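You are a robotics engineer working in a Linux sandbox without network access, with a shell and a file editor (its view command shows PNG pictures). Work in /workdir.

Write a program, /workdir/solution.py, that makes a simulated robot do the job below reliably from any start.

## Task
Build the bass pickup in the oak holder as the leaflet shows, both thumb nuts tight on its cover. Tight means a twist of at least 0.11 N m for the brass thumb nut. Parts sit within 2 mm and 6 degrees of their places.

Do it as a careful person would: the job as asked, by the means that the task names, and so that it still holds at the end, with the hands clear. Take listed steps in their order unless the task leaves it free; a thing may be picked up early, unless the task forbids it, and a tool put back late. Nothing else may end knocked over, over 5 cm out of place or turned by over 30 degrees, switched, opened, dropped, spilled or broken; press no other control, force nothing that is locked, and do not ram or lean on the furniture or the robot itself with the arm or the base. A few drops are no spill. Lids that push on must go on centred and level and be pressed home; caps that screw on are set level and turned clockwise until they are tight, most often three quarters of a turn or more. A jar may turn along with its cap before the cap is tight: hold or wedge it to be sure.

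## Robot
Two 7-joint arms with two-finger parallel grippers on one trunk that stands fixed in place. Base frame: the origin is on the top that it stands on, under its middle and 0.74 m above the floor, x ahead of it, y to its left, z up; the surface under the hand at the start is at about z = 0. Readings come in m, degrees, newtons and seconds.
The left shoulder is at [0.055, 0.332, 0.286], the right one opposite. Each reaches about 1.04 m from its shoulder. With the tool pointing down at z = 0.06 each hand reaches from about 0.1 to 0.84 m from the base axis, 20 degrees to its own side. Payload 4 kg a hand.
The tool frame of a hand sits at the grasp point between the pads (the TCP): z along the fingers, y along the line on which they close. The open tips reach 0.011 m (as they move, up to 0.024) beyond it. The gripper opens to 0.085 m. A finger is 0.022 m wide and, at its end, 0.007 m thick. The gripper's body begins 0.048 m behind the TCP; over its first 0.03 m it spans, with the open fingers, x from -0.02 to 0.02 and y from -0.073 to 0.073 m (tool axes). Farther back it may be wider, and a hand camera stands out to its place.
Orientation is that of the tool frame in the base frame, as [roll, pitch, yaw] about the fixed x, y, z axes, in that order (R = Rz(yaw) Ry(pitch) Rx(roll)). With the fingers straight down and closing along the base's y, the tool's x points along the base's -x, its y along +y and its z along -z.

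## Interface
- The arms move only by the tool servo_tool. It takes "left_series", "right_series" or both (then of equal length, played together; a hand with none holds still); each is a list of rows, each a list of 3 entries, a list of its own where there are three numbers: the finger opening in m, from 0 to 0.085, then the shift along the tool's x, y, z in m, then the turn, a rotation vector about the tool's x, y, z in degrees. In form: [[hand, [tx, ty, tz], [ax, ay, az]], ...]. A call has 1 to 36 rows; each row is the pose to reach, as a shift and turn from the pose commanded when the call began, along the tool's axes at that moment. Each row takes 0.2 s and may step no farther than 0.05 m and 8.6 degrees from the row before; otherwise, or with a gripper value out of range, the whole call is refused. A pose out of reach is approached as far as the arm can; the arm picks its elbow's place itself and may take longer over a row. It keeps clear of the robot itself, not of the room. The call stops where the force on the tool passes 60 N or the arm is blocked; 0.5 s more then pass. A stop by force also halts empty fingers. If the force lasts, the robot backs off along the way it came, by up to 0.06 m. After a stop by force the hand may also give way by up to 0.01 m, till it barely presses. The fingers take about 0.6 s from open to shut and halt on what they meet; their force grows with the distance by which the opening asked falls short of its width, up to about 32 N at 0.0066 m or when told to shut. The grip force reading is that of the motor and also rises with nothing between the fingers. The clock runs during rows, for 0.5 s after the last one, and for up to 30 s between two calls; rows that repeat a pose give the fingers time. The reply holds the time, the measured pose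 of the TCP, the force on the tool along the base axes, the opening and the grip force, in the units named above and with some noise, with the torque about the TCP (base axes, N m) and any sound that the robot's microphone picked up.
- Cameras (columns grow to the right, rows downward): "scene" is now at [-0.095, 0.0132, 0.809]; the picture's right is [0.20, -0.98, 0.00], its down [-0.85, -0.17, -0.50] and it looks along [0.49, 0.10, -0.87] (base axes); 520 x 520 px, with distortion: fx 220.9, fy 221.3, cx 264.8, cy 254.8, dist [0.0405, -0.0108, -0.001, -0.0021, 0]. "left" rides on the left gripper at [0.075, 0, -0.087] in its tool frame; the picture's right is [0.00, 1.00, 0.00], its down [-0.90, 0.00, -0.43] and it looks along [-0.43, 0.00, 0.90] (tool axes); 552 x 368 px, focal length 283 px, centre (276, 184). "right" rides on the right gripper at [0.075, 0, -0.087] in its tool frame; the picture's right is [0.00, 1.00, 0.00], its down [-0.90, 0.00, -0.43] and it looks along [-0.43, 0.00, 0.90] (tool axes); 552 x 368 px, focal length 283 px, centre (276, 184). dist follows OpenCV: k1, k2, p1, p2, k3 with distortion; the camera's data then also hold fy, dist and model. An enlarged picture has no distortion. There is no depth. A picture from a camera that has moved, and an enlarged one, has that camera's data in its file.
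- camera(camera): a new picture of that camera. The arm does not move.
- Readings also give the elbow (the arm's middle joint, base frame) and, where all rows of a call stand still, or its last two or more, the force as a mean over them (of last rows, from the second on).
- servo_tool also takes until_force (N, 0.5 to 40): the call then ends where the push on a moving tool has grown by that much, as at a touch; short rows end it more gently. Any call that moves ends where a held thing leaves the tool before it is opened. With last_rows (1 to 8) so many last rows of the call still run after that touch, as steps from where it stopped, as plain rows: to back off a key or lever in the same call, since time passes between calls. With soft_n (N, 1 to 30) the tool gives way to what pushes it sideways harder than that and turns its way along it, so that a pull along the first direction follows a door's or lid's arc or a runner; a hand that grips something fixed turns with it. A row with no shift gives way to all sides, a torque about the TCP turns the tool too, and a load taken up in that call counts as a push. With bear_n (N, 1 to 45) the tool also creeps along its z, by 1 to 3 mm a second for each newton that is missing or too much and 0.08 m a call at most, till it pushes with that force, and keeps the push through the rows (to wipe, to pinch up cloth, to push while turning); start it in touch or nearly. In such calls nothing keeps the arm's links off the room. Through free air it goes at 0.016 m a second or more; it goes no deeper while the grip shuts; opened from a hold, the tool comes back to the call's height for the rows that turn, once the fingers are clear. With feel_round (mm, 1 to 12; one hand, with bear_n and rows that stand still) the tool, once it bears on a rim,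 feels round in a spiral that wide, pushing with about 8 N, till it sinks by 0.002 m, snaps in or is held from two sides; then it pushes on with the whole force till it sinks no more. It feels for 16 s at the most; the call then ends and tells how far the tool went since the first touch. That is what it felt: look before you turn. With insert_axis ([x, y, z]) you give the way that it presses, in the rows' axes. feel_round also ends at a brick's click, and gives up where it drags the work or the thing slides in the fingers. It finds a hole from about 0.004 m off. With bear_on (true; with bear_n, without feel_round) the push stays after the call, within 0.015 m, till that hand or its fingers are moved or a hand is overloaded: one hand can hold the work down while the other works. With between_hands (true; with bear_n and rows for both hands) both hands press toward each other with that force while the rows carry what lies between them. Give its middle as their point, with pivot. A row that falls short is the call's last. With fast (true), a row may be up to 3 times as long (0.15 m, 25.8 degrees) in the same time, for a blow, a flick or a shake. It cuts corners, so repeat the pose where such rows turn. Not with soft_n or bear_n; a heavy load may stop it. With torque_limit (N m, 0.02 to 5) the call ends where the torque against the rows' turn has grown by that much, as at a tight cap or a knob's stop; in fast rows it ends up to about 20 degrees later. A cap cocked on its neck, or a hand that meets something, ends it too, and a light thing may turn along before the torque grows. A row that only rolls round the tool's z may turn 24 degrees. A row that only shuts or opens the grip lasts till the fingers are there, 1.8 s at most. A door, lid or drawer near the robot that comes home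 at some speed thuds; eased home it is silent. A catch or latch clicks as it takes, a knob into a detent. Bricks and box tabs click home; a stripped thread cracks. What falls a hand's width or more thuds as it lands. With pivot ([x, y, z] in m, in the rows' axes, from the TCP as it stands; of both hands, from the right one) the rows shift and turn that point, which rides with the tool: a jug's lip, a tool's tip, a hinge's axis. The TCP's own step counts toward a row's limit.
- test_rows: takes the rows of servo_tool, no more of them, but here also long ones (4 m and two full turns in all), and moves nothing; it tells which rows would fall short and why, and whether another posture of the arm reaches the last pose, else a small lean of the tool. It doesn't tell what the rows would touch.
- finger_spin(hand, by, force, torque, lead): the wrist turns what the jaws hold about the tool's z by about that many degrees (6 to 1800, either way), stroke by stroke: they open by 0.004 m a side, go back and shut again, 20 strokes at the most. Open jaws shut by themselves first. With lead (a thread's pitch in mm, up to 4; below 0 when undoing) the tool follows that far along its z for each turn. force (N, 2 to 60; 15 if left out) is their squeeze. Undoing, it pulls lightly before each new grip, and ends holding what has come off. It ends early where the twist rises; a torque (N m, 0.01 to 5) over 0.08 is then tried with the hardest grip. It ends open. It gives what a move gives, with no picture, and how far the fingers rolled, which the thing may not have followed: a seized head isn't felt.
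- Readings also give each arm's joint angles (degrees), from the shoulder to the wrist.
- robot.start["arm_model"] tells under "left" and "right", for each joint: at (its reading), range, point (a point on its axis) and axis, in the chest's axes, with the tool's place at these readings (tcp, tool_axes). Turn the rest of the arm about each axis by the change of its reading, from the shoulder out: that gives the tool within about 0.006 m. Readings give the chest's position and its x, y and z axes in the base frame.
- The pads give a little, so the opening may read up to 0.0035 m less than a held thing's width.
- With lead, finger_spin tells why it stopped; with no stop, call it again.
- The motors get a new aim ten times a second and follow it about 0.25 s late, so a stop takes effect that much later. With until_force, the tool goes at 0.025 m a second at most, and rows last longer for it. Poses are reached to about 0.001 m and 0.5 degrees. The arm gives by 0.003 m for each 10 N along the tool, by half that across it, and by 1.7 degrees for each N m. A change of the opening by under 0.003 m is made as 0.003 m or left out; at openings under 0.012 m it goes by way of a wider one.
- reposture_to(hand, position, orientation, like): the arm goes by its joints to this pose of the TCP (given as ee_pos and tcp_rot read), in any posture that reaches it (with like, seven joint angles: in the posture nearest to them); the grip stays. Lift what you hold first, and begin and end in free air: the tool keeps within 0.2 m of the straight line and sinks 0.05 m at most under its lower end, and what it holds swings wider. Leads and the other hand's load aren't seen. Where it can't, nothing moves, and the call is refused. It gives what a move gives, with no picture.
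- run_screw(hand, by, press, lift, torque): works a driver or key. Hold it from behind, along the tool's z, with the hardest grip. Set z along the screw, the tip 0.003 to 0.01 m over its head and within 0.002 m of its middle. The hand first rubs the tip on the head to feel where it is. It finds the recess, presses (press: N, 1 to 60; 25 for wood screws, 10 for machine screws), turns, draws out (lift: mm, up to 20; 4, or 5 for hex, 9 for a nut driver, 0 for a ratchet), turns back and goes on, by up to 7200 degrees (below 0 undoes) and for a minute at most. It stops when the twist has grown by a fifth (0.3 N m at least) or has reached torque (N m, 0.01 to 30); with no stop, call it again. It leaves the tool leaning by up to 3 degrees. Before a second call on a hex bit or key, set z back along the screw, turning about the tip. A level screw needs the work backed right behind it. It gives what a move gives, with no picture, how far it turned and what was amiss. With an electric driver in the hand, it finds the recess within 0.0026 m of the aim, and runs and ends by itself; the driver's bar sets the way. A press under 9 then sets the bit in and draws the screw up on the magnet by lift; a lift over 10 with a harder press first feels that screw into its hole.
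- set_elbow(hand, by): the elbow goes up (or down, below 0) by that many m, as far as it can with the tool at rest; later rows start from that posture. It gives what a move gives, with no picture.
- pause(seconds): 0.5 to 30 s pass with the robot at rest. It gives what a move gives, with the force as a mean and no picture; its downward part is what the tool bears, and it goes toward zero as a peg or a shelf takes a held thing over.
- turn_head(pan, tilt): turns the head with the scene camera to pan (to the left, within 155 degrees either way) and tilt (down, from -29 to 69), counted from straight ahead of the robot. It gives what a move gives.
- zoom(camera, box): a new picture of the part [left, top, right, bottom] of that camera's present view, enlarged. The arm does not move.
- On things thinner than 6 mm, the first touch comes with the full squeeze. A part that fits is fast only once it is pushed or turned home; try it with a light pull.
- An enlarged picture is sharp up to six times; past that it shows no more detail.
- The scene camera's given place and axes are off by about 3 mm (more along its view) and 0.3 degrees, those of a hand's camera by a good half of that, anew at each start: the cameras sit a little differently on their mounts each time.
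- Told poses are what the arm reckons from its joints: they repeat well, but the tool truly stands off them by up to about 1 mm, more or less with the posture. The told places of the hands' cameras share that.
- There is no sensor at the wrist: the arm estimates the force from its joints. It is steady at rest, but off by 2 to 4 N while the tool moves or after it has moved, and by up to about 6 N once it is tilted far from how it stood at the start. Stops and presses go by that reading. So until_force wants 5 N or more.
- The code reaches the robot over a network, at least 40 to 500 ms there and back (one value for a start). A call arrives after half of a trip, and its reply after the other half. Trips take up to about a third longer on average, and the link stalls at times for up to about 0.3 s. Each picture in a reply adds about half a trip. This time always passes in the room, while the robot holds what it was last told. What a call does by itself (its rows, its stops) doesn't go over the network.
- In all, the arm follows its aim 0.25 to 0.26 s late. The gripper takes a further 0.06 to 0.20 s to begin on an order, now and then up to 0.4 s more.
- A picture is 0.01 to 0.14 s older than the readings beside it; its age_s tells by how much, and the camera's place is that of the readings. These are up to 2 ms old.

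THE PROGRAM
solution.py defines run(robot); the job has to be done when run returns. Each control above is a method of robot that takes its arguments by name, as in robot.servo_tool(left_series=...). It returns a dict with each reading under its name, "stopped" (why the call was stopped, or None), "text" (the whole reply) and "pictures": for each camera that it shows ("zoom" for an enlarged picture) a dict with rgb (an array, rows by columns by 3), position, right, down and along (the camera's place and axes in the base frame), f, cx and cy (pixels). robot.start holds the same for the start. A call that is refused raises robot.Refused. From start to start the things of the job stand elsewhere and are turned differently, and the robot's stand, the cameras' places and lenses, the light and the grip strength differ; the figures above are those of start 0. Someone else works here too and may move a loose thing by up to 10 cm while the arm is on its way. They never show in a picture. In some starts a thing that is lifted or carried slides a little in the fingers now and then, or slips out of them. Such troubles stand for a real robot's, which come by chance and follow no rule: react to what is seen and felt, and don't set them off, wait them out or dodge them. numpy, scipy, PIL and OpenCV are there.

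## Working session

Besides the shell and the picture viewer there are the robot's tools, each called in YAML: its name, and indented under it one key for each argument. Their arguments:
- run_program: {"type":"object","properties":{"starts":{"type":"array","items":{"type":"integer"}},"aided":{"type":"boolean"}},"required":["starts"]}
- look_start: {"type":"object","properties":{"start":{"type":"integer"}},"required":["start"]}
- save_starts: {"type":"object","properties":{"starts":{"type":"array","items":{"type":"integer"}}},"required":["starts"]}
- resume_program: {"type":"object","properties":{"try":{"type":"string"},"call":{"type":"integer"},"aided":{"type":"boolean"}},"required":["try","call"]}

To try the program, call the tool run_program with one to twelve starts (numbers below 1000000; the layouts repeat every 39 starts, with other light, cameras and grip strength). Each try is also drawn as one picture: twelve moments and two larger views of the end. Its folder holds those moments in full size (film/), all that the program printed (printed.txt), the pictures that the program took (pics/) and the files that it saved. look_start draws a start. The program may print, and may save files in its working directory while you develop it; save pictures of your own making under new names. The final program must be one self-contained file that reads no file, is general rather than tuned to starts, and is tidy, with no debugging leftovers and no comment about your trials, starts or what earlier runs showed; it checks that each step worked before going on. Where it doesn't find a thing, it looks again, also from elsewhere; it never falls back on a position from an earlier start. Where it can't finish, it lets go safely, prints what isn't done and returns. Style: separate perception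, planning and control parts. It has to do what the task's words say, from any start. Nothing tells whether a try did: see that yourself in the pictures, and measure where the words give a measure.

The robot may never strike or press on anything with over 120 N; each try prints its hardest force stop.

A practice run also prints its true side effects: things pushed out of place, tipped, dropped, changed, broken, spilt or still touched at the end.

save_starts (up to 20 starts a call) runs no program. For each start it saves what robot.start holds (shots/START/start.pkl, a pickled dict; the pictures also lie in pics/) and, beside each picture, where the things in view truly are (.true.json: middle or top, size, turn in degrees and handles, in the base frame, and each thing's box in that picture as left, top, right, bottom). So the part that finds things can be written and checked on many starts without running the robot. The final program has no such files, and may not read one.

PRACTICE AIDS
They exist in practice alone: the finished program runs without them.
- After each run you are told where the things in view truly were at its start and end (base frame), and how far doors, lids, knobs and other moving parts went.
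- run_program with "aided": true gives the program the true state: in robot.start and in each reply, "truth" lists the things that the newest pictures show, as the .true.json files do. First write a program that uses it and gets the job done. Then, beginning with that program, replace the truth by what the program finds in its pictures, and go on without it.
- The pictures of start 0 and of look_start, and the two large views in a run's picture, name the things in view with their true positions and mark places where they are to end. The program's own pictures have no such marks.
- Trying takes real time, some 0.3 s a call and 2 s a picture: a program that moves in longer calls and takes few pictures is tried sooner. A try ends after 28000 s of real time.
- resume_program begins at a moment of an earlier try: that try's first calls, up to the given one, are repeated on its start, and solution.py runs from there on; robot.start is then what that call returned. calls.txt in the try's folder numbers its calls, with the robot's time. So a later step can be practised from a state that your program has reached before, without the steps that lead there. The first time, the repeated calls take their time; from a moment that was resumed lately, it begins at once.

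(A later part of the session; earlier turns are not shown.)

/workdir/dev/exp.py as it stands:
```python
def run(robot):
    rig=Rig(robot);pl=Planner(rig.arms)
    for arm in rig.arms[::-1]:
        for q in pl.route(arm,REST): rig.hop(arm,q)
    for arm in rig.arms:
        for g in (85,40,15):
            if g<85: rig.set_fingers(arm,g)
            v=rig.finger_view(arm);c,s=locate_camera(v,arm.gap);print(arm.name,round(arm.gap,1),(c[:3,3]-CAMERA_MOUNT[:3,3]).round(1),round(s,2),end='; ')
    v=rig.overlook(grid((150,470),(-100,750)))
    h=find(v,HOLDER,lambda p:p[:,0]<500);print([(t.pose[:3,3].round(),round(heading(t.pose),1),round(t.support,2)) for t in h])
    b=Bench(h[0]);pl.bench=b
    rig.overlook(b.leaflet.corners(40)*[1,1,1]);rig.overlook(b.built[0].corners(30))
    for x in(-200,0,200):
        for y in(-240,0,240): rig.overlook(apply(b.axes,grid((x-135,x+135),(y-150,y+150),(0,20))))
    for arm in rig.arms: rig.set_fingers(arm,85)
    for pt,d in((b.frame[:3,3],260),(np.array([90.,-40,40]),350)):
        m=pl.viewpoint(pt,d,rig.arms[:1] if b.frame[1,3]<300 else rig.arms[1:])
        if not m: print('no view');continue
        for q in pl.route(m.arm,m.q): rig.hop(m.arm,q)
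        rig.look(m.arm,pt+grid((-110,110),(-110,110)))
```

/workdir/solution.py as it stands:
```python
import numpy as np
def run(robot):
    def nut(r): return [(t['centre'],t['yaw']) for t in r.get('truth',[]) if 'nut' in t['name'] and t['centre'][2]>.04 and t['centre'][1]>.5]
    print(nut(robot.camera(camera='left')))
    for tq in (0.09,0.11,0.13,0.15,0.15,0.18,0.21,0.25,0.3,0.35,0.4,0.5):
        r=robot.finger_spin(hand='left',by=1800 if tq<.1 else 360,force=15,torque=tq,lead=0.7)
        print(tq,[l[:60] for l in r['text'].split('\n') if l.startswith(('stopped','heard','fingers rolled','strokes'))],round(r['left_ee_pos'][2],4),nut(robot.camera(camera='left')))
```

```bash
cd /workdir; ls; ls dev runs; wc -l src/*.py; cat dev/build.sh; cat src/10* src/20*
```

```text
__pycache__
dev
pics
runs
shots
solution.py
src
start0
dev:
base.py
build.sh
calls.py
ed.py
exp.py
hops.py
lg.sh
lib.py
load.py
meas.py
rec.py
sheet.py
show.py
survey0.py
t_survey.py
trace.py

runs:
003_start0
004_start0
005_start0
006_start0
007_start0
008_start0
009_start0
009_start1
009_start2
009_start3
010_start1
010_start2
011_start0
011_start16
011_start2
011_start27
011_start4
011_start5
012_start1
012_start10
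012_start11
012_start12
012_start13
012_start14
012_start15
012_start3
012_start6
012_start7
012_start8
012_start9
013_start0
013_start19
013_start20
013_start25
013_start27
013_start6
014_start0
014_start1
014_start3
014_start4
015_start0
015_start1
015_start3
015_start4
015_start5
015_start7
016_start4
  181 src/10_geometry.py
  162 src/20_drawings.py
  152 src/30_perception.py
  222 src/31_finding.py
  267 src/40_kinematics.py
  245 src/41_planner.py
  127 src/50_control.py
  288 src/60_job.py
 1644 total
#!/bin/bash
# build.sh [final | dev | exp]
cd /workdir
case "$1" in
 final) cat src/*.py > solution.py;;
 exp) cat src/[1-5]*.py dev/exp.py dev/rec.py > solution.py;;
 *) cat src/*.py dev/trace.py dev/rec.py > solution.py;;
esac
python3 -m py_compile solution.py && wc -l solution.py
"""Builds the bass pickup in its oak holder, in the order of the leaflet.

Lengths are millimetres and angles degrees; metres appear only where the robot is spoken to.
Poses are 4 x 4 matrices. The file has these parts:

    geometry and drawings   shapes of the parts, the hand and the bench
    perception              finding things in pictures and measuring their poses
    planning                kinematics, clearance, routes and grasps
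    control                 calls to the robot
    the job                 the steps of the leaflet, each with its checks
"""
import contextlib
import itertools
import random
from dataclasses import dataclass, replace
from functools import cached_property

import cv2
import numpy as np
from scipy import ndimage
from scipy.spatial.transform import Rotation

# ======================================================================================
# Geometry
# ======================================================================================


def shift(x=0.0, y=0.0, z=0.0):
    pose = np.eye(4)
    pose[:3, 3] = x, y, z
    return pose


def turn(x=0.0, y=0.0, z=0.0):
    """The pose that is turned by a rotation vector."""
    pose = np.eye(4)
    pose[:3, :3] = cv2.Rodrigues(np.radians([x, y, z]))[0]
    return pose


def twisted(twist):
    """The pose for three shifts and three turns."""
    return shift(*twist[:3]) @ turn(*twist[3:])


def inverse(pose):
    return np.linalg.inv(pose)


def apply(pose, points):
    return np.asarray(points, float) @ pose[:3, :3].T + pose[:3, 3]


def rotation_vector(pose):
    return Rotation.from_matrix(pose[..., :3, :3]).as_rotvec(degrees=True)


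def heading(pose):
    """The direction of the pose's x axis, seen from above."""
    return np.degrees(np.arctan2(pose[1, 0], pose[0, 0]))


def apart(a, b):
    """The level distance between two poses."""
    return np.hypot(*(a[:2, 3] - b[:2, 3]))


def raised(pose, height):
    return shift(z=height) @ pose


def angle_between(a, b):
    return norm(rotation_vector(inverse(a) @ b))


def norm(vectors):
    return np.linalg.norm(vectors, axis=-1)


def unit(vectors):
    return vectors / np.maximum(norm(vectors), 1e-9)[..., None]


def wrap(angle, period=360.0):
    return (angle + period / 2) % period - period / 2


def middles(count):
    """The middles of so many equal parts of the span from 0 to 1."""
    return (np.arange(count) + 0.5) / max(count, 1)


def grid(xs=(0,), ys=(0,), zs=(0,)):
    return np.stack(np.meshgrid(xs, ys, zs, indexing='ij'), -1).reshape(-1, 3).astype(float)


def about(reach, step):
    """Values from -reach to reach, with zero among them."""
    return step * np.arange(-(reach // step), reach // step + 1)


@dataclass
class Solid:
    """A block whose upright edges are rounded; rounded all the way it is a cylinder."""
    pose: np.ndarray
    half: np.ndarray
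    radius: float = 0.0

    def moved(self, pose):
        return Solid(pose @ self.pose, self.half, self.radius)

    def corners(self):
        return apply(self.pose, self.half * list(itertools.product((-1, 1), repeat=3)))

    def bends(self):
        """The centres of the four rounded corners, as complex numbers."""
        x, y = self.half[:2] - self.radius
        return np.array([x + 1j * y, -x + 1j * y, -x - 1j * y, x - 1j * y])

    def placed(self, spots, heights, ways):
        """Edge samples (n, 2, 3), each a point and a direction, for every spot at every height."""
        edges = np.zeros((len(heights), len(spots), 2, 3))
        edges[:, :, 0, 0], edges[:, :, 0, 1], edges[:, :, 0, 2] = spots.real, spots.imag, np.c_[heights]
        edges[:, :, 1] = ways
        edges = edges.reshape(-1, 2, 3) @ self.pose[:3, :3].T
        edges[:, 0] += self.pose[:3, 3]
        return edges

    def rims(self):
        """Samples of the outlines of the top and of the underside."""
        spots, ways, bends = [], [], self.bends()
        for k, (a, b) in enumerate(zip(bends, np.roll(bends, -1))):
            arc = 1j ** (k + middles(round(np.sqrt(3 * self.radius))))
            side = middles(round(abs(b - a) / 3))
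            spots += [a + self.radius * arc, a + (b - a) * side + self.radius * 1j ** (k + 1)]
            ways += [1j * arc, np.full(len(side), 1j ** (k + 2))]
        ways = np.concatenate(ways)
        return self.placed(np.concatenate(spots), self.half[2] * np.array([-1, 1]), np.c_[ways.real, ways.imag, 0 * ways.real])

    def uprights(self, eye):
        """Samples of the upright edges, or of the outlines of the rounded corners as seen from the eye."""
        spots = self.bends()
        if self.radius:
            toward = complex(*((eye - self.pose[:3, 3]) @ self.pose[:3, :2])) - spots
            outward = np.outer((-1j, 1j), toward / abs(toward))
            spots = (spots + self.radius * outward)[np.angle(outward) // (np.pi / 2) % 4 == np.arange(4)]
        return self.placed(spots, self.half[2] * (2 * middles(int(self.half[2] / 1.2)) - 1), (0, 0, 1))


def block(xs, ys, zs, radius=0.0):
    spans = np.array([xs, ys, zs], float)
    return Solid(shift(*spans.mean(1)), np.ptp(spans, axis=1) / 2, radius)


def slab(length, width, zs, radius=0.0):
    return block((-length / 2, length / 2), (-width / 2, width / 2), zs, radius)


def cylinder(x, y, zs, radius):
    return block((x - radius, x + radius), (y - radius, y + radius), zs, radius)


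def distances(points, solids):
    """Signed distances from points (..., 3) to each of the solids, as (..., solids)."""
    poses = np.array([s.pose for s in solids], 'f4')
    radius = np.array([s.radius for s in solids], 'f4')
    half = np.array([s.half for s in solids], 'f4')
    points = np.asarray(points, 'f4')
    x, y, z = (abs(points @ poses[:, :3, i].T - (poses[:, :3, i] * poses[:, :3, 3]).sum(1)) - half[:, i]
               for i in range(3))

    def corner(a, b):
        return np.sqrt(np.maximum(a, 0) ** 2 + np.maximum(b, 0) ** 2) + np.minimum(np.maximum(a, b), 0)

    return corner(corner(x + radius, y + radius) - radius, z)


def between_poses(a, b, share):
    pose = a @ turn(*rotation_vector(inverse(a) @ b) * share)
    pose[:3, 3] = a[:3, 3] + share * (b[:3, 3] - a[:3, 3])
    return pose
# ======================================================================================
# Drawings: the hand, the parts and the bench
# ======================================================================================

WIDE_OPEN = 85.0
CAMERA_MOUNT = shift(75, 0, -87) @ turn(y=-25.5) @ turn(z=90)


def finger_reach(gap):
    """How far the fingertips stand beyond the tool point."""
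    return float(np.interp(gap, [0, 15, 25, 40, 55, 70, 85], [24.1, 24.3, 23.8, 22.6, 19.9, 16.1, 10.8]))


def finger_pads(gap, thickness=7.0):
    tip = finger_reach(gap) - 0.3
    return [block((-10.9, 10.9), (side * gap / 2, side * (gap / 2 + thickness)), (tip - 37.2, tip)) for side in (-1, 1)]


def hand_balls(gap):
    """Balls (x, y, z, radius) that wrap the hand, in the tool frame."""
    tip, pad = finger_reach(gap), gap / 2
    finger = [(x, pad + y, tip, 0) for x in (-11, 11) for y in (0, 7)]
    finger += [(x, pad + 3.5, tip - 3.5, 3.5) for x in (-7, 0, 7)]
    finger += [(x, pad + 7, tip - back, 7) for x in (-5, 5) for back in (12, 22, 32)]
    finger += [(0, y, z, r) for y, z, r in np.linspace((pad + 14, tip - 44, 15), (max(50, pad + 14), -64, 20), 3)]
    body = [(0, y, -69, 21) for y in (-25, 0, 25)] + [(0, 0, z, 40) for z in (-105, -140, -180)]
    body += [(80, 0, -98, 27), (48, 0, -105, 20), (-35, 0, -99, 24)] + [(57, y, -151, 21) for y in (-29, 0, 29)]
    return np.vstack([finger, np.multiply(finger, [1, -1, 1, 1]), body])


class Shape:
    """A rigid body made of solids and holes; x runs along it and z up from its underside."""

    def __init__(self, name, solids, holes=()):
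        self.name, self.solids, self.holes = name, list(solids), list(holes)
        corners = np.vstack([solid.corners() for solid in self.solids])
        self.length, self.width, self.height = np.ptp(corners, axis=0)
        self.round = abs(self.length - self.width) < 0.1
        rims = np.vstack([solid.rims() for solid in self.solids])
        self.rims = np.vstack([rims[self.creased(rims)]] + [hole.rims() for hole in self.holes])

    def creased(self, edges):
        """Which edges are neither buried nor flush with a face."""
        first = unit(np.cross(edges[:, 1], [0.02, 0.01, 1]))
        angles = np.radians(np.arange(22.5, 360, 45))[:, None, None]
        ring = edges[:, 0] + 0.4 * (np.cos(angles) * first + np.sin(angles) * np.cross(edges[:, 1], first))
        return (distances(ring, self.solids).min(-1) < 0).sum(0) % 4 > 0

    def edges(self, eye):
        """Points and directions (n, 2, 3) of the rims, and of the outlines as seen from the eye."""
        return np.vstack([self.rims] + [solid.uprights(eye) for solid in self.solids])


@dataclass(eq=False)
class Thing:
    shape: Shape
    pose: np.ndarray
    support: float = 1.0  # the share of its edges that was found in the picture

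    @property
    def solids(self):
        return [solid.moved(self.pose) for solid in self.shape.solids]

    @property
    def middle(self):
        return apply(self.pose, [0, 0, self.shape.height / 2])

    def moved(self, pose):
        return Thing(self.shape, pose @ self.pose, self.support)

    def corners(self, margin=0.0):
        """The corners of the box round it, grown by a margin."""
        half = np.array([self.shape.length, self.shape.width, self.shape.height]) / 2
        return Solid(self.pose @ shift(z=half[2]), half + margin).corners()


def solids_of(things):
    return [solid for thing in things for solid in thing.solids]


def joined(things, frame):
    """One thing, with the given frame, made of several."""
    moves = [(thing.shape, inverse(frame) @ thing.pose) for thing in things]
    solids = [solid.moved(move) for shape, move in moves for solid in shape.solids]
    holes = [hole.moved(move) for shape, move in moves for hole in shape.holes]
    return Thing(Shape('assembly', solids, holes), frame)


SIDES = (-1, 1)
ROW, PIN, STUD = 12.0, 46.0, 64.0  # places of the coils' rows, their pins and the studs, from the middle
POLE_PLACES = (-36.0, -18.0, 0.0, 18.0, 36.0)

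HOLDER = Shape('holder', [slab(179, 75, (0, 16))]
               + [block((end * 74.6, end * 89.5), (-37.5, 37.5), (16, 20.7)) for end in SIDES]
               + [block((end * 52.8, end * 74.6), (side * 26.9, side * 37.5), (16, 20.7))
                  for end in SIDES for side in SIDES]
               + [slab(219, 24, (0, 3))])
PLATE = Shape('base plate', [slab(148.3, 52.6, (0, 4)), slab(84, 7.8, (4, 7))]
              + [block((-42, 42), (side * 20.1, side * 22.5), (4, 7)) for side in SIDES]
              + [cylinder(end * PIN, side * ROW, (4, 23), 1.8) for end in SIDES for side in SIDES]
              + [cylinder(end * STUD, 0, (4, 37), 2) for end in SIDES])
MAGNET = Shape('magnet', [slab(86.5, 15, (0, 7))])
COIL = Shape('coil', [slab(102, 23, (0, 1.6), 6), slab(99, 20, (1.6, 12.4), 6), slab(102, 23, (12.4, 14), 6)],
             [cylinder(x, 0, (0, 14), 5) for x in POLE_PLACES] + [cylinder(end * PIN, 0, (0, 14), 2.2) for end in SIDES])
POLE = Shape('pole', [cylinder(0, 0, (0.85, 18.15), 4.75), cylinder(0, 0, (0, 19), 3.9)])
COVER = Shape('cover', [slab(108, 52.3, (0, 23.5), 3), slab(144, 16, (0, 23.5), 8)],
              [cylinder(x, side * ROW, (0, 23.5), 5.35) for x in POLE_PLACES for side in SIDES]
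              + [cylinder(end * STUD, 0, (0, 23.5), 2.25) for end in SIDES])
NUT = Shape('thumb nut', [cylinder(0, 0, (0, 12), 7.7)], [cylinder(0, 0, (0, 12), 2.27)])
KIT = {PLATE: 1, COVER: 1, COIL: 2, MAGNET: 2, NUT: 2, POLE: 10}

POLE_BLOCK = Shape('pole block', [slab(152, 68, (0, 11))],
                   [cylinder(30 * k, side * 17, (0, 11), 5) for k in range(-2, 3) for side in SIDES])
LEAFLET_LEAN = shift(z=5.6) @ turn(x=-59)
LEAFLET = Shape('leaflet', [block((-210, 210), (-300, 0), (-1, 0)).moved(LEAFLET_LEAN)])
LEAFLET_STAND = block((-213, 213), (-304, 8), (-150, 3)).moved(LEAFLET_LEAN)

# The work place round the holder, x away from the robot and y to its left.
FAR = 3000.0
POLE_BLOCK_PLACE = shift(-75, 215) @ turn(z=90)
LEAFLET_PLACE = shift(186, 0) @ turn(z=90)
WORK_AREA = block((-385, 350), (-385, 362), (-FAR, FAR))
WALLS = [block((-FAR, FAR), (362, FAR), (-FAR, FAR)), block((380, FAR), (-FAR, FAR), (-FAR, FAR))]
NEXT_PLACE = [block((-135, 400), (-FAR, -385), (0, 130)), block((-200, 400), (-FAR, -530), (0, 215)),
              block((160, 400), (-FAR, -420), (0, 295))]

# What stands round the robot, in its base frame.
POST_FOOT = [cylinder(0, 0, (0, 85), 52), block((0, 75), (-28, 28), (85, 108))]
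HEAD_POST = POST_FOOT + [block((-220, 22), (-28, 28), (0, 700)), block((-220, 0), (-70, 70), (700, 900))]
ROOM = [block((-FAR, FAR), (-FAR, FAR), (1200, FAR)), block((-FAR, -650), (-FAR, FAR), (-FAR, FAR))]


def layer(top):
    return slab(2 * FAR, 2 * FAR, (-FAR, top))


@dataclass(eq=False)
class Seat:
    """A place in the pickup, given in the frame of the part that forms it."""
    name: str
    shape: Shape
    host: 'Seat'
    place: np.ndarray
    entry: float  # the height above its place at which the part first needs to be in line
    drop: float  # the height from which it may be let go
    pose: np.ndarray = None  # where the part was seen to sit, in the holder's frame


def leaflet_steps():
    """The seats in the order of the leaflet, after the holder's own. The holder's y points to the robot."""
    holder = Seat('holder', HOLDER, None, np.eye(4), 0, 0, np.eye(4))
    plate = Seat('base plate', PLATE, holder, shift(z=16), 4.7, 0.5)
    rows = {'far': -ROW, 'near': ROW}
    magnets = [Seat(f'{row} magnet', MAGNET, plate, shift(0, y, 4), 20, 1.0) for row, y in rows.items()]
    coils = {row: Seat(f'{row} coil', COIL, plate, shift(0, y, 11), 13, 8.0) for row, y in rows.items()}
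    poles = [Seat(f'{row} pole {k + 1}', POLE, coil, shift(x), 14, 8.0)
             for row, coil in coils.items() for k, x in enumerate(POLE_PLACES)]
    cover = Seat('cover', COVER, plate, shift(z=4), 34, 2.0)
    nuts = [Seat(f'{end} thumb nut', NUT, plate, shift(x, 0, 27.5), 10.5, 8.0) for end, x in (('right', -STUD), ('left', STUD))]
    return [holder, plate, *magnets, *coils.values(), *poles, cover, *nuts]
```

```bash
cd /workdir; cat src/30* src/31*
```

```text
# ======================================================================================
# Perception: pictures, and the fitting of drawings to their edges
# ======================================================================================


def camera_pose(picture):
    pose = shift(*np.multiply(picture['position'], 1000))
    pose[:3, :3] = Rotation.from_matrix(np.transpose([picture[axis] for axis in ('right', 'down', 'along')])).as_matrix()
    return pose


def sample(image, uv):
    """The image at pixel places (rows, columns, 2); zero outside it."""
    return cv2.remap(image, (uv - 0.5).astype('f4'), None, cv2.INTER_LINEAR)


class View:
    """A picture without distortion, its camera, its edges and the mask of what may be used of it."""

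    def __init__(self, picture, pose):
        self.pose, self.eye = pose, pose[:3, 3]
        self.focal, self.centre = picture['f'], np.array([picture['cx'], picture['cy']])
        self.rgb = picture['rgb']
        smooth = cv2.GaussianBlur(np.sqrt(self.rgb.astype('f4') + 8), (0, 0), 1.0)
        smooth = np.dstack([smooth.mean(2), 1.5 * (smooth[..., 0] - smooth[..., 2])])
        dx, dy = cv2.Sobel(smooth, -1, 1, 0), cv2.Sobel(smooth, -1, 0, 1)
        # Edges as vectors at twice their angle, so that it does not matter which side is the darker one.
        self.tensor = cv2.GaussianBlur(np.dstack([(dx * dx - dy * dy).sum(2), 2 * (dx * dy).sum(2)]), (0, 0), 0.7)
        self.grain = 6 * np.percentile(norm(self.tensor), 40)
        self.field = self.tensor / (norm(self.tensor) + self.grain)[..., None]
        self.usable = np.pad(np.ones(np.subtract(self.rgb.shape[:2], 6), 'u1'), 3)

    @cached_property
    def tints(self):
        """Brightness, warmth and redness of each pixel, as logarithms of their ratios to the bench's."""
        red, green, blue = cv2.split(np.log(cv2.GaussianBlur(self.rgb.astype('f4'), (0, 0), 1.2) + 10))
        tints = np.dstack([green, red - blue, red - green])
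        grey = tints[::3, ::3][(abs(red - blue - 0.07) + (green < np.median(green) - 0.5))[::3, ::3] < 0.2]
        return tints - np.median(grey, 0) if len(grey) else tints

    def project(self, points):
        local = (points - self.eye) @ self.pose[:3, :3]
        return self.centre + self.focal * local[..., :2] / np.maximum(local[..., 2:], 1)

    def rays(self, uv):
        return unit(np.insert((uv - self.centre) / self.focal, 2, 1, axis=-1) @ self.pose[:3, :3].T)

    def on_level(self, uv, z):
        """Where the rays through these pixels reach a height."""
        rays = self.rays(uv)
        return self.eye + rays * (z - self.eye[2]) / np.minimum(rays[..., 2:], -0.05)

    def scale(self, point):
        """Pixels to the millimetre near a point."""
        return self.focal / max((point - self.eye) @ self.pose[:3, 2], 30)

    def bench_scale(self):
        return self.scale(self.on_level(np.array(self.usable.shape[::-1]) / 2, 10))

    def shows(self, points):
        return sample(self.usable, self.project(points)[None])[0] > 0 if len(points) else np.zeros(0, bool)

    def mask_balls(self, centres, radii):
        rows, columns = self.usable.shape
        rays = self.rays(np.stack(np.meshgrid(np.arange(2, columns, 4), np.arange(2, rows, 4)), -1))
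        tangents = ((centres - self.eye) ** 2).sum(1) - radii ** 2
        outside = tangents > 400
        free = (rays @ (centres[outside] - self.eye).T < np.sqrt(tangents[outside])).all(-1)
        self.usable &= cv2.resize(free.astype('u1'), (columns, rows))

    def beside(self, solids):
        """The mask of the pixels that these solids leave free."""
        free = np.ones_like(self.usable)
        for solid in solids:
            outline = cv2.convexHull(self.project(solid.corners()).clip(-2e4, 2e4).astype('i4'))
            cv2.fillConvexPoly(free, outline, 0)
            cv2.polylines(free, [outline], True, 0, 5)
        return free

    def mask_edges(self, thing, blockers=()):
        """Leaves out the edges that this thing accounts for."""
        edges = self.edges(thing.shape, thing.pose, blockers)
        ends = self.project(apply(thing.pose, edges[:, :1] + np.array([[-1.7], [1.7]]) * edges[:, 1:]))
        cv2.polylines(self.usable, ends.clip(-2e4, 2e4).astype('i4'), False, 0, int(3 + self.scale(thing.middle)))

    def edges(self, shape, pose, blockers=()):
        """The edge samples of a shape, in its own frame, that neither it nor the blockers hide."""
        back = inverse(pose)
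        eye = apply(back, self.eye)
        edges = shape.edges(eye)
        path = edges[:, 0] + np.geomspace(0.8, 80, 12)[:, None, None] * unit(eye - edges[:, 0])
        return edges[distances(path, shape.solids + [solid.moved(back) for solid in blockers]).min((0, 2)) > -0.15]

    def trace(self, pose, edges):
        """Pixels of edge samples, their normals in the picture, and these at twice the angle."""
        uv = self.project(apply(pose, edges[:, 0]))
        x, y = unit(self.project(apply(pose, edges[:, 0] + 0.1 * edges[:, 1])) - uv).T
        return uv, np.c_[y, -x], np.c_[y * y - x * x, -2 * x * y]

    def crossings(self, uv, normals, doubled, reach):
        """Offsets and strengths of the picture's edges that run alongside the samples."""
        steps = about(reach + 1.5, 0.75)
        tensor = sample(self.tensor, uv[:, None] + steps[:, None] * normals[:, None])
        along = np.maximum((tensor * doubled[:, None]).sum(-1), 0)
        before, at, after = (np.sqrt(along[:, k:len(steps) - 2 + k]) for k in range(3))
        offsets = steps[1:-1] + 0.375 * (before - after) / np.minimum(before - 2 * at + after, -1e-6)
        peak = (at > before) & (at >= after)
        return np.where(peak, offsets, 0), peak * (along / (norm(tensor) + self.grain))[:, 1:-1]


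def scan(view, shape, poses, shifts, step, blockers=()):
    """Tries each pose at each shift, a step apart, and gives the one that best suits the picture's edges."""
    blur = max(0.7, 0.45 * step * view.scale(poses[0][:3, 3]))
    field = cv2.GaussianBlur(view.field * view.usable[..., None], (0, 0), blur) * np.hypot(blur, 1.5) / 1.5
    scores = np.zeros((len(poses), len(shifts)))
    for score, pose in zip(scores, poses):
        edges = view.edges(shape, pose, blockers)
        edges = edges[(middles(min(len(edges), 90)) * len(edges)).astype(int)]
        if len(edges):
            doubled = view.trace(pose, edges)[2]
            places = view.project(apply(pose, edges[:, 0]) + shifts[:, None])
            score[:] = np.einsum('ijk,jk->i', sample(field, places), doubled) / len(edges)
    which, where = np.unravel_index(scores.argmax(), scores.shape)
    return shift(*shifts[where]) @ poses[which]


def fit(view, shape, pose, spread, reach, blockers=(), least=0.6):
    """The thing moved onto the picture's edges that lie within reach. The spread tells how far it may be
    off, as shifts along and turns about its own axes; its support suffers if under the least share of it shows."""
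    scale = view.scale(pose[:3, 3])
    fine, noise = max(0.7, 0.2 * scale), max(1.0, 0.3 * scale)
    prior = np.diag(1 / np.maximum(spread, 1e-3) ** 2)
    twist, unhidden = np.zeros(6), view.edges(shape, pose, blockers)
    for wide in np.geomspace(max(reach * scale, 3 * fine), 3 * fine, 3):
        now = pose @ twisted(twist)
        edges = unhidden[view.shows(apply(now, unhidden[:, 0]))]
        if len(edges) < 12:
            return Thing(shape, pose, 0.0)
        uv, normals, doubled = view.trace(now, edges)
        offsets, strengths = view.crossings(uv, normals, doubled, wide)
        slopes = np.transpose([((view.project(apply(pose @ twisted(twist + nudge), edges[:, 0])) - uv) * normals).sum(1)
                               for nudge in 0.1 * np.eye(6)]) / 0.1
        step = np.zeros(6)
        for width in np.geomspace(wide / 2, max(wide / 5, fine), 5):
            match = strengths * np.exp(-0.5 * ((offsets - (slopes @ step)[:, None]) / width) ** 2)
            weights = match / (match.sum(1, keepdims=True) + 0.3) / noise ** 2
            step = np.linalg.solve(slopes.T * weights.sum(1) @ slopes + prior,
                                   slopes.T @ (weights * offsets).sum(1) - prior @ twist)
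        twist += step
    return Thing(shape, pose @ twisted(twist), match.max(1).sum() / max(len(edges), least * len(unhidden)))


# ======================================================================================
# Perception: finding things, and keeping track of the bench
# ======================================================================================

# Least and greatest brightness, warmth (red over blue) and redness (red over green), against the bench.
TINTS = {HOLDER: [((-1.2, 0.35, 0.14), (0.3, 0.9, 0.36))],
         PLATE: [((-1.7, 0.25, 0.2), (0.3, 1.2, 0.8))],
         COVER: [((-3.0, -0.2, -0.1), (-0.3, 0.1, 0.08))],
         COIL: [((-0.6, 0.1, -0.02), (0.9, 0.42, 0.14))],
         MAGNET: [((-1.5, -0.3, -0.1), (0.1, -0.03, 0.04))],
         NUT: [((-1.2, 0.72, 0.08), (0.8, 1.8, 0.33))],
         POLE: [((-0.9, 0.038, -0.02), (0.4, 0.14, 0.07)), ((0.4, -0.2, -0.1), (2.0, 0.12, 0.07))]}
SURE = 0.42  # the support from which a thing counts as seen


def attitudes(shape):
    """The ways in which a thing rests on a level surface, the usual one first."""
    on_side = shift(z=shape.width / 2) @ turn(y=90) @ shift(z=-shape.height / 2)
    return [np.eye(4), on_side] if shape.round else [np.eye(4)]


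def settle(view, thing, reach, turning=0.0, blockers=()):
    """Measures a thing that lies flat, and whose place is known to within a reach and a turn."""
    step = max(0.8, reach / 8)
    middle = shift(*thing.middle)
    poses = [middle @ turn(z=angle) @ inverse(middle) @ thing.pose
             for angle in about(turning, np.degrees(3 * step / max(thing.shape.length, 20)))]
    pose = scan(view, thing.shape, poses, grid(about(reach, step), about(reach, step)), step, blockers)
    upright = abs(pose[2, :3]) > 0.7
    return fit(view, thing.shape, pose, np.r_[np.where(upright, 0.2, 5), 5 * upright], 1.5 * step, blockers)


def levels(view, pixel, rise, solids):
    """The heights of the surfaces on which a thing whose middle shows at this pixel could rest."""
    solids = [layer(0)] + [solid for solid in solids if min(solid.half[:2]) > 3]
    tops = np.unique([solid.corners()[:, 2].max().round() for solid in solids])
    places = np.array([view.on_level(pixel, top + rise) for top in tops])
    borne = distances(places - [0, 0, rise + 1], solids).min(1) < 0
    return tops[borne & (distances(places, solids).min(1) > 1)]


def explanations(view, shape, pixels, solids):
    """The best fit of the shape to a patch of pixels, for each way in which it might rest there."""
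    step = np.clip(shape.length / 25, 1.0, 4.0)
    for attitude in attitudes(shape):
        rise = Thing(shape, attitude).middle[2]
        spin = 6 if not shape.round else 180 if attitude[2, 2] > 0.9 else 12
        for level in levels(view, pixels.mean(0), rise, solids) if shape.round else [0]:
            spots = np.unique((view.on_level(pixels, level + rise) / step).round(), axis=0) * step * [1, 1, 0]
            poses = [shift(*spots.mean(0)[:2], level) @ turn(z=angle) @ attitude for angle in range(0, 180, spin)]
            pose = scan(view, shape, poses, spots - spots.mean(0), step)
            yield settle(view, Thing(shape, pose), step, spin % 180 / 2, solids)


def find(view, shape, within, known=()):
    """Things of one shape besides the known ones: patches of its colour are tried against its edges."""
    alike = sum(cv2.inRange(view.tints, *bounds) // 255 for bounds in TINTS[shape]) * view.usable
    alike *= view.beside(solids_of(thing for thing in known if thing.shape is shape))
    found = []
    for _ in range(KIT.get(shape, 1) + 8):
        likeness = cv2.GaussianBlur(alike.astype('f4'), (0, 0), 0.22 * min(shape.width, 30) * view.bench_scale())
        if likeness.max() < 0.5:
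            break
        patches, _ = ndimage.label(likeness > 0.3)
        patch = patches == patches.flat[likeness.argmax()]
        pixels = np.argwhere(patch)[:, ::-1] + 0.5
        size = len(pixels) / view.bench_scale() ** 2 / (shape.length * shape.width)
        tries = []
        if 0.25 < size < 15 and within(view.on_level(pixels, shape.height / 2)).mean() > 0.5:
            tries = [thing for thing in explanations(view, shape, pixels, solids_of([*known, *found]))
                     if thing.support > SURE]
        if tries:
            best = max(tries, key=lambda thing: thing.support + 0.08 * thing.pose[2, 2] - 0.05 * (thing.corners()[:, 2].min() > 1))
            found.append(best)
            view.mask_edges(best)
            alike *= view.beside(Thing(shape, best.pose).solids)
        else:
            alike[patch] = 0
    return found


def locate_camera(view, gap):
    """The true place of a hand's camera in the tool frame, from a view of its fingers in that frame."""
    pads = Shape('rubber', finger_pads(gap, 1.5))
    pose = scan(view, pads, [np.eye(4)], grid(about(6, 0.75), about(6, 0.75), about(7.5, 0.75)), 0.75)
    seen = fit(view, pads, pose, [3, 3, 3, 0.03, 0.03, 0.1], 0.8)
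    return inverse(seen.pose) @ view.pose, seen.support


def measure_held(view, tool, held):
    """The held thing in the tool frame, measured afresh; it may have slid or tipped between the pads."""
    spread = [3, 0.5, 0.7, 0.4, 2, 0.4]
    seen = fit(view, held.shape, tool @ held.pose, spread, 1.5)
    return seen.moved(inverse(tool))


class Bench:
    """What is known of the work place, of the loose parts and of the pickup so far."""

    def __init__(self, holder):
        self.frame = shift(*holder.pose[:2, 3]) @ turn(z=heading(holder.pose) % 180)
        self.seats = leaflet_steps()
        self.pole_block = Thing(POLE_BLOCK, self.axes @ POLE_BLOCK_PLACE)
        self.leaflet = Thing(LEAFLET, self.axes @ LEAFLET_PLACE)
        self.loose = []
        self.cells = apply(self.axes, grid(np.arange(-320, 300, 20), np.arange(-360, 360, 20), [8]))
        self.doubt = self.within(self.cells) * 1.0  # how likely each cell is to hold a part that is not known

    @property
    def axes(self):
        """The frame of the work place: at the holder, x away from the robot and y to its left."""
        return shift(*self.frame[:2, 3]) @ turn(z=heading(self.frame) - 90)

    @property
    def built(self):
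        return [Thing(seat.shape, self.frame @ seat.pose) for seat in self.seats if seat.pose is not None]

    @property
    def things(self):
        return self.built + [self.pole_block] + self.loose

    @property
    def fixtures(self):
        """The tall things that the arms must keep away from."""
        around = [solid.moved(self.axes) for solid in WALLS + NEXT_PLACE]
        return around + [LEAFLET_STAND.moved(self.leaflet.pose)] + HEAD_POST + ROOM

    def target(self, seat):
        return self.frame @ seat.host.pose @ seat.place

    def within(self, points):
        """Which points lie over the part of the bench where parts can be."""
        points = points * [1, 1, 0] + [0, 0, 3]
        inside = distances(points, [WORK_AREA.moved(self.axes)])[:, 0] < 0
        return inside & (distances(points, self.fixtures).min(1) > -8)

    def follow(self, before):
        """Moves all that the head saw along with the holder, which it took to be at the frame given."""
        move = shift(*(self.frame - before)[:2, 3])
        self.cells = apply(move, self.cells)
        for thing in [self.pole_block, self.leaflet] + self.loose:
            thing.pose = move @ thing.pose

    def suspect(self, point):
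        """A part has gone from here."""
        self.doubt += 3 * self.within(self.cells) * np.exp(-norm((self.cells - point)[:, :2]) / 70)

    def likeliest(self):
        """The place at which a look is most likely to turn up a part that is not known."""
        nearness = np.exp(-(norm(self.cells[:, None] - self.cells) / 80) ** 2)
        best = (nearness @ self.doubt).argmax()
        self.doubt *= 1 - 0.7 * nearness[best]
        return self.cells[best]

    def observe(self, view):
        """Brings the loose parts up to date with a view; tells whether one has gone from its place."""
        view.usable &= view.beside(self.leaflet.solids + POST_FOOT)
        self.doubt[view.shows(self.cells)] *= 0.15
        expected = [thing for thing in self.loose if view.shows(thing.corners(3)).all()]
        known, fresh = self.built + [self.pole_block], []
        for thing in known:
            view.mask_edges(thing)
        for shape, count in KIT.items():
            if sum(thing.shape is shape for thing in known) < count:
                seen = find(view, shape, self.within, known + fresh)
                fresh += seen + self.rescued(view, [thing for thing in expected if thing.shape is shape], seen)
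        for thing in fresh:
            same = self.counterpart(thing, self.loose)
            if not same:
                self.loose.append(thing)
            elif same in expected or thing.support > same.support:
                same.pose, same.support = thing.pose, thing.support
        gone = [thing for thing in expected if not self.counterpart(thing, fresh)]
        for thing in gone:
            self.loose.remove(thing)
            self.suspect(thing.middle)
        return bool(gone)

    def rescued(self, view, expected, seen):
        """Those of the expected things that their colour did not give away, but their edges do."""
        missed = [settle(view, thing, 6, 0 if thing.shape.round else 4) for thing in expected if not self.counterpart(thing, seen)]
        return [thing for thing in missed if thing.support > 0.33]

    @staticmethod
    def counterpart(thing, others):
        near = [other for other in others if other.shape is thing.shape
                and norm(other.middle - thing.middle) < max(9, 0.6 * thing.shape.width)]
        return min(near, key=lambda other: norm(other.middle - thing.middle), default=None)

    def register(self, view, reach=3.0):
        """Measures the pickup from where the hand is now, which takes up the arm's own error there."""
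        pickup = joined(self.built, self.frame)
        rough = settle(view, Thing(pickup.shape, shift(*self.frame[:2, 3]) @ turn(z=heading(self.frame))), reach, reach / 4)
        seen = fit(view, pickup.shape, rough.pose, [2, 2, 0.3, 0.05, 0.05, 0.5], 1.0, least=0.15)
        if seen.support > 0.3:
            self.frame = seen.pose
        return seen.support > 0.3

    def remeasure(self, view, seat):
        """Measures where a seated part lies within its play."""
        others = solids_of(Thing(other.shape, self.frame @ other.pose)
                           for other in self.seats if other.pose is not None and other is not seat)
        seen = fit(view, seat.shape, self.target(seat), [0.3, 0.3, 0, 0, 0, 0.2], 1.0, others, least=0.3)
        if seen.support > 0.25:
            seat.pose = inverse(self.frame) @ seen.pose

    def inspect(self, view, seat):
        """The part at a seat, measured with freedom to sit high or askew, and whether it shows where it should."""
        expected, blockers = Thing(seat.shape, self.target(seat)), solids_of(self.built)
        for thing in self.built if seat.shape.round else ():
            view.mask_edges(thing, expected.solids)
        spread = [0.3, 0.3, 3, 0.5, 0.5, 0] if seat.shape.round else [1.5, 1.5, 1, 1, 2, 1.5]
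        pose = scan(view, seat.shape, [expected.pose], grid(zs=np.arange(-4, seat.entry + 2, 0.5)), 1.0, blockers)
        seen = fit(view, seat.shape, pose, spread, 1.0 if seat.shape.round else 2.0, blockers, least=0.4)
        error = norm(view.project(seen.corners()) - view.project(expected.corners())).max() / view.scale(expected.middle)
        return seen, seen.support > 0.3 and error < 1.6

    def accept(self, view, seat):
        seat.pose = seat.host.pose @ seat.place
        self.remeasure(view, seat)
```

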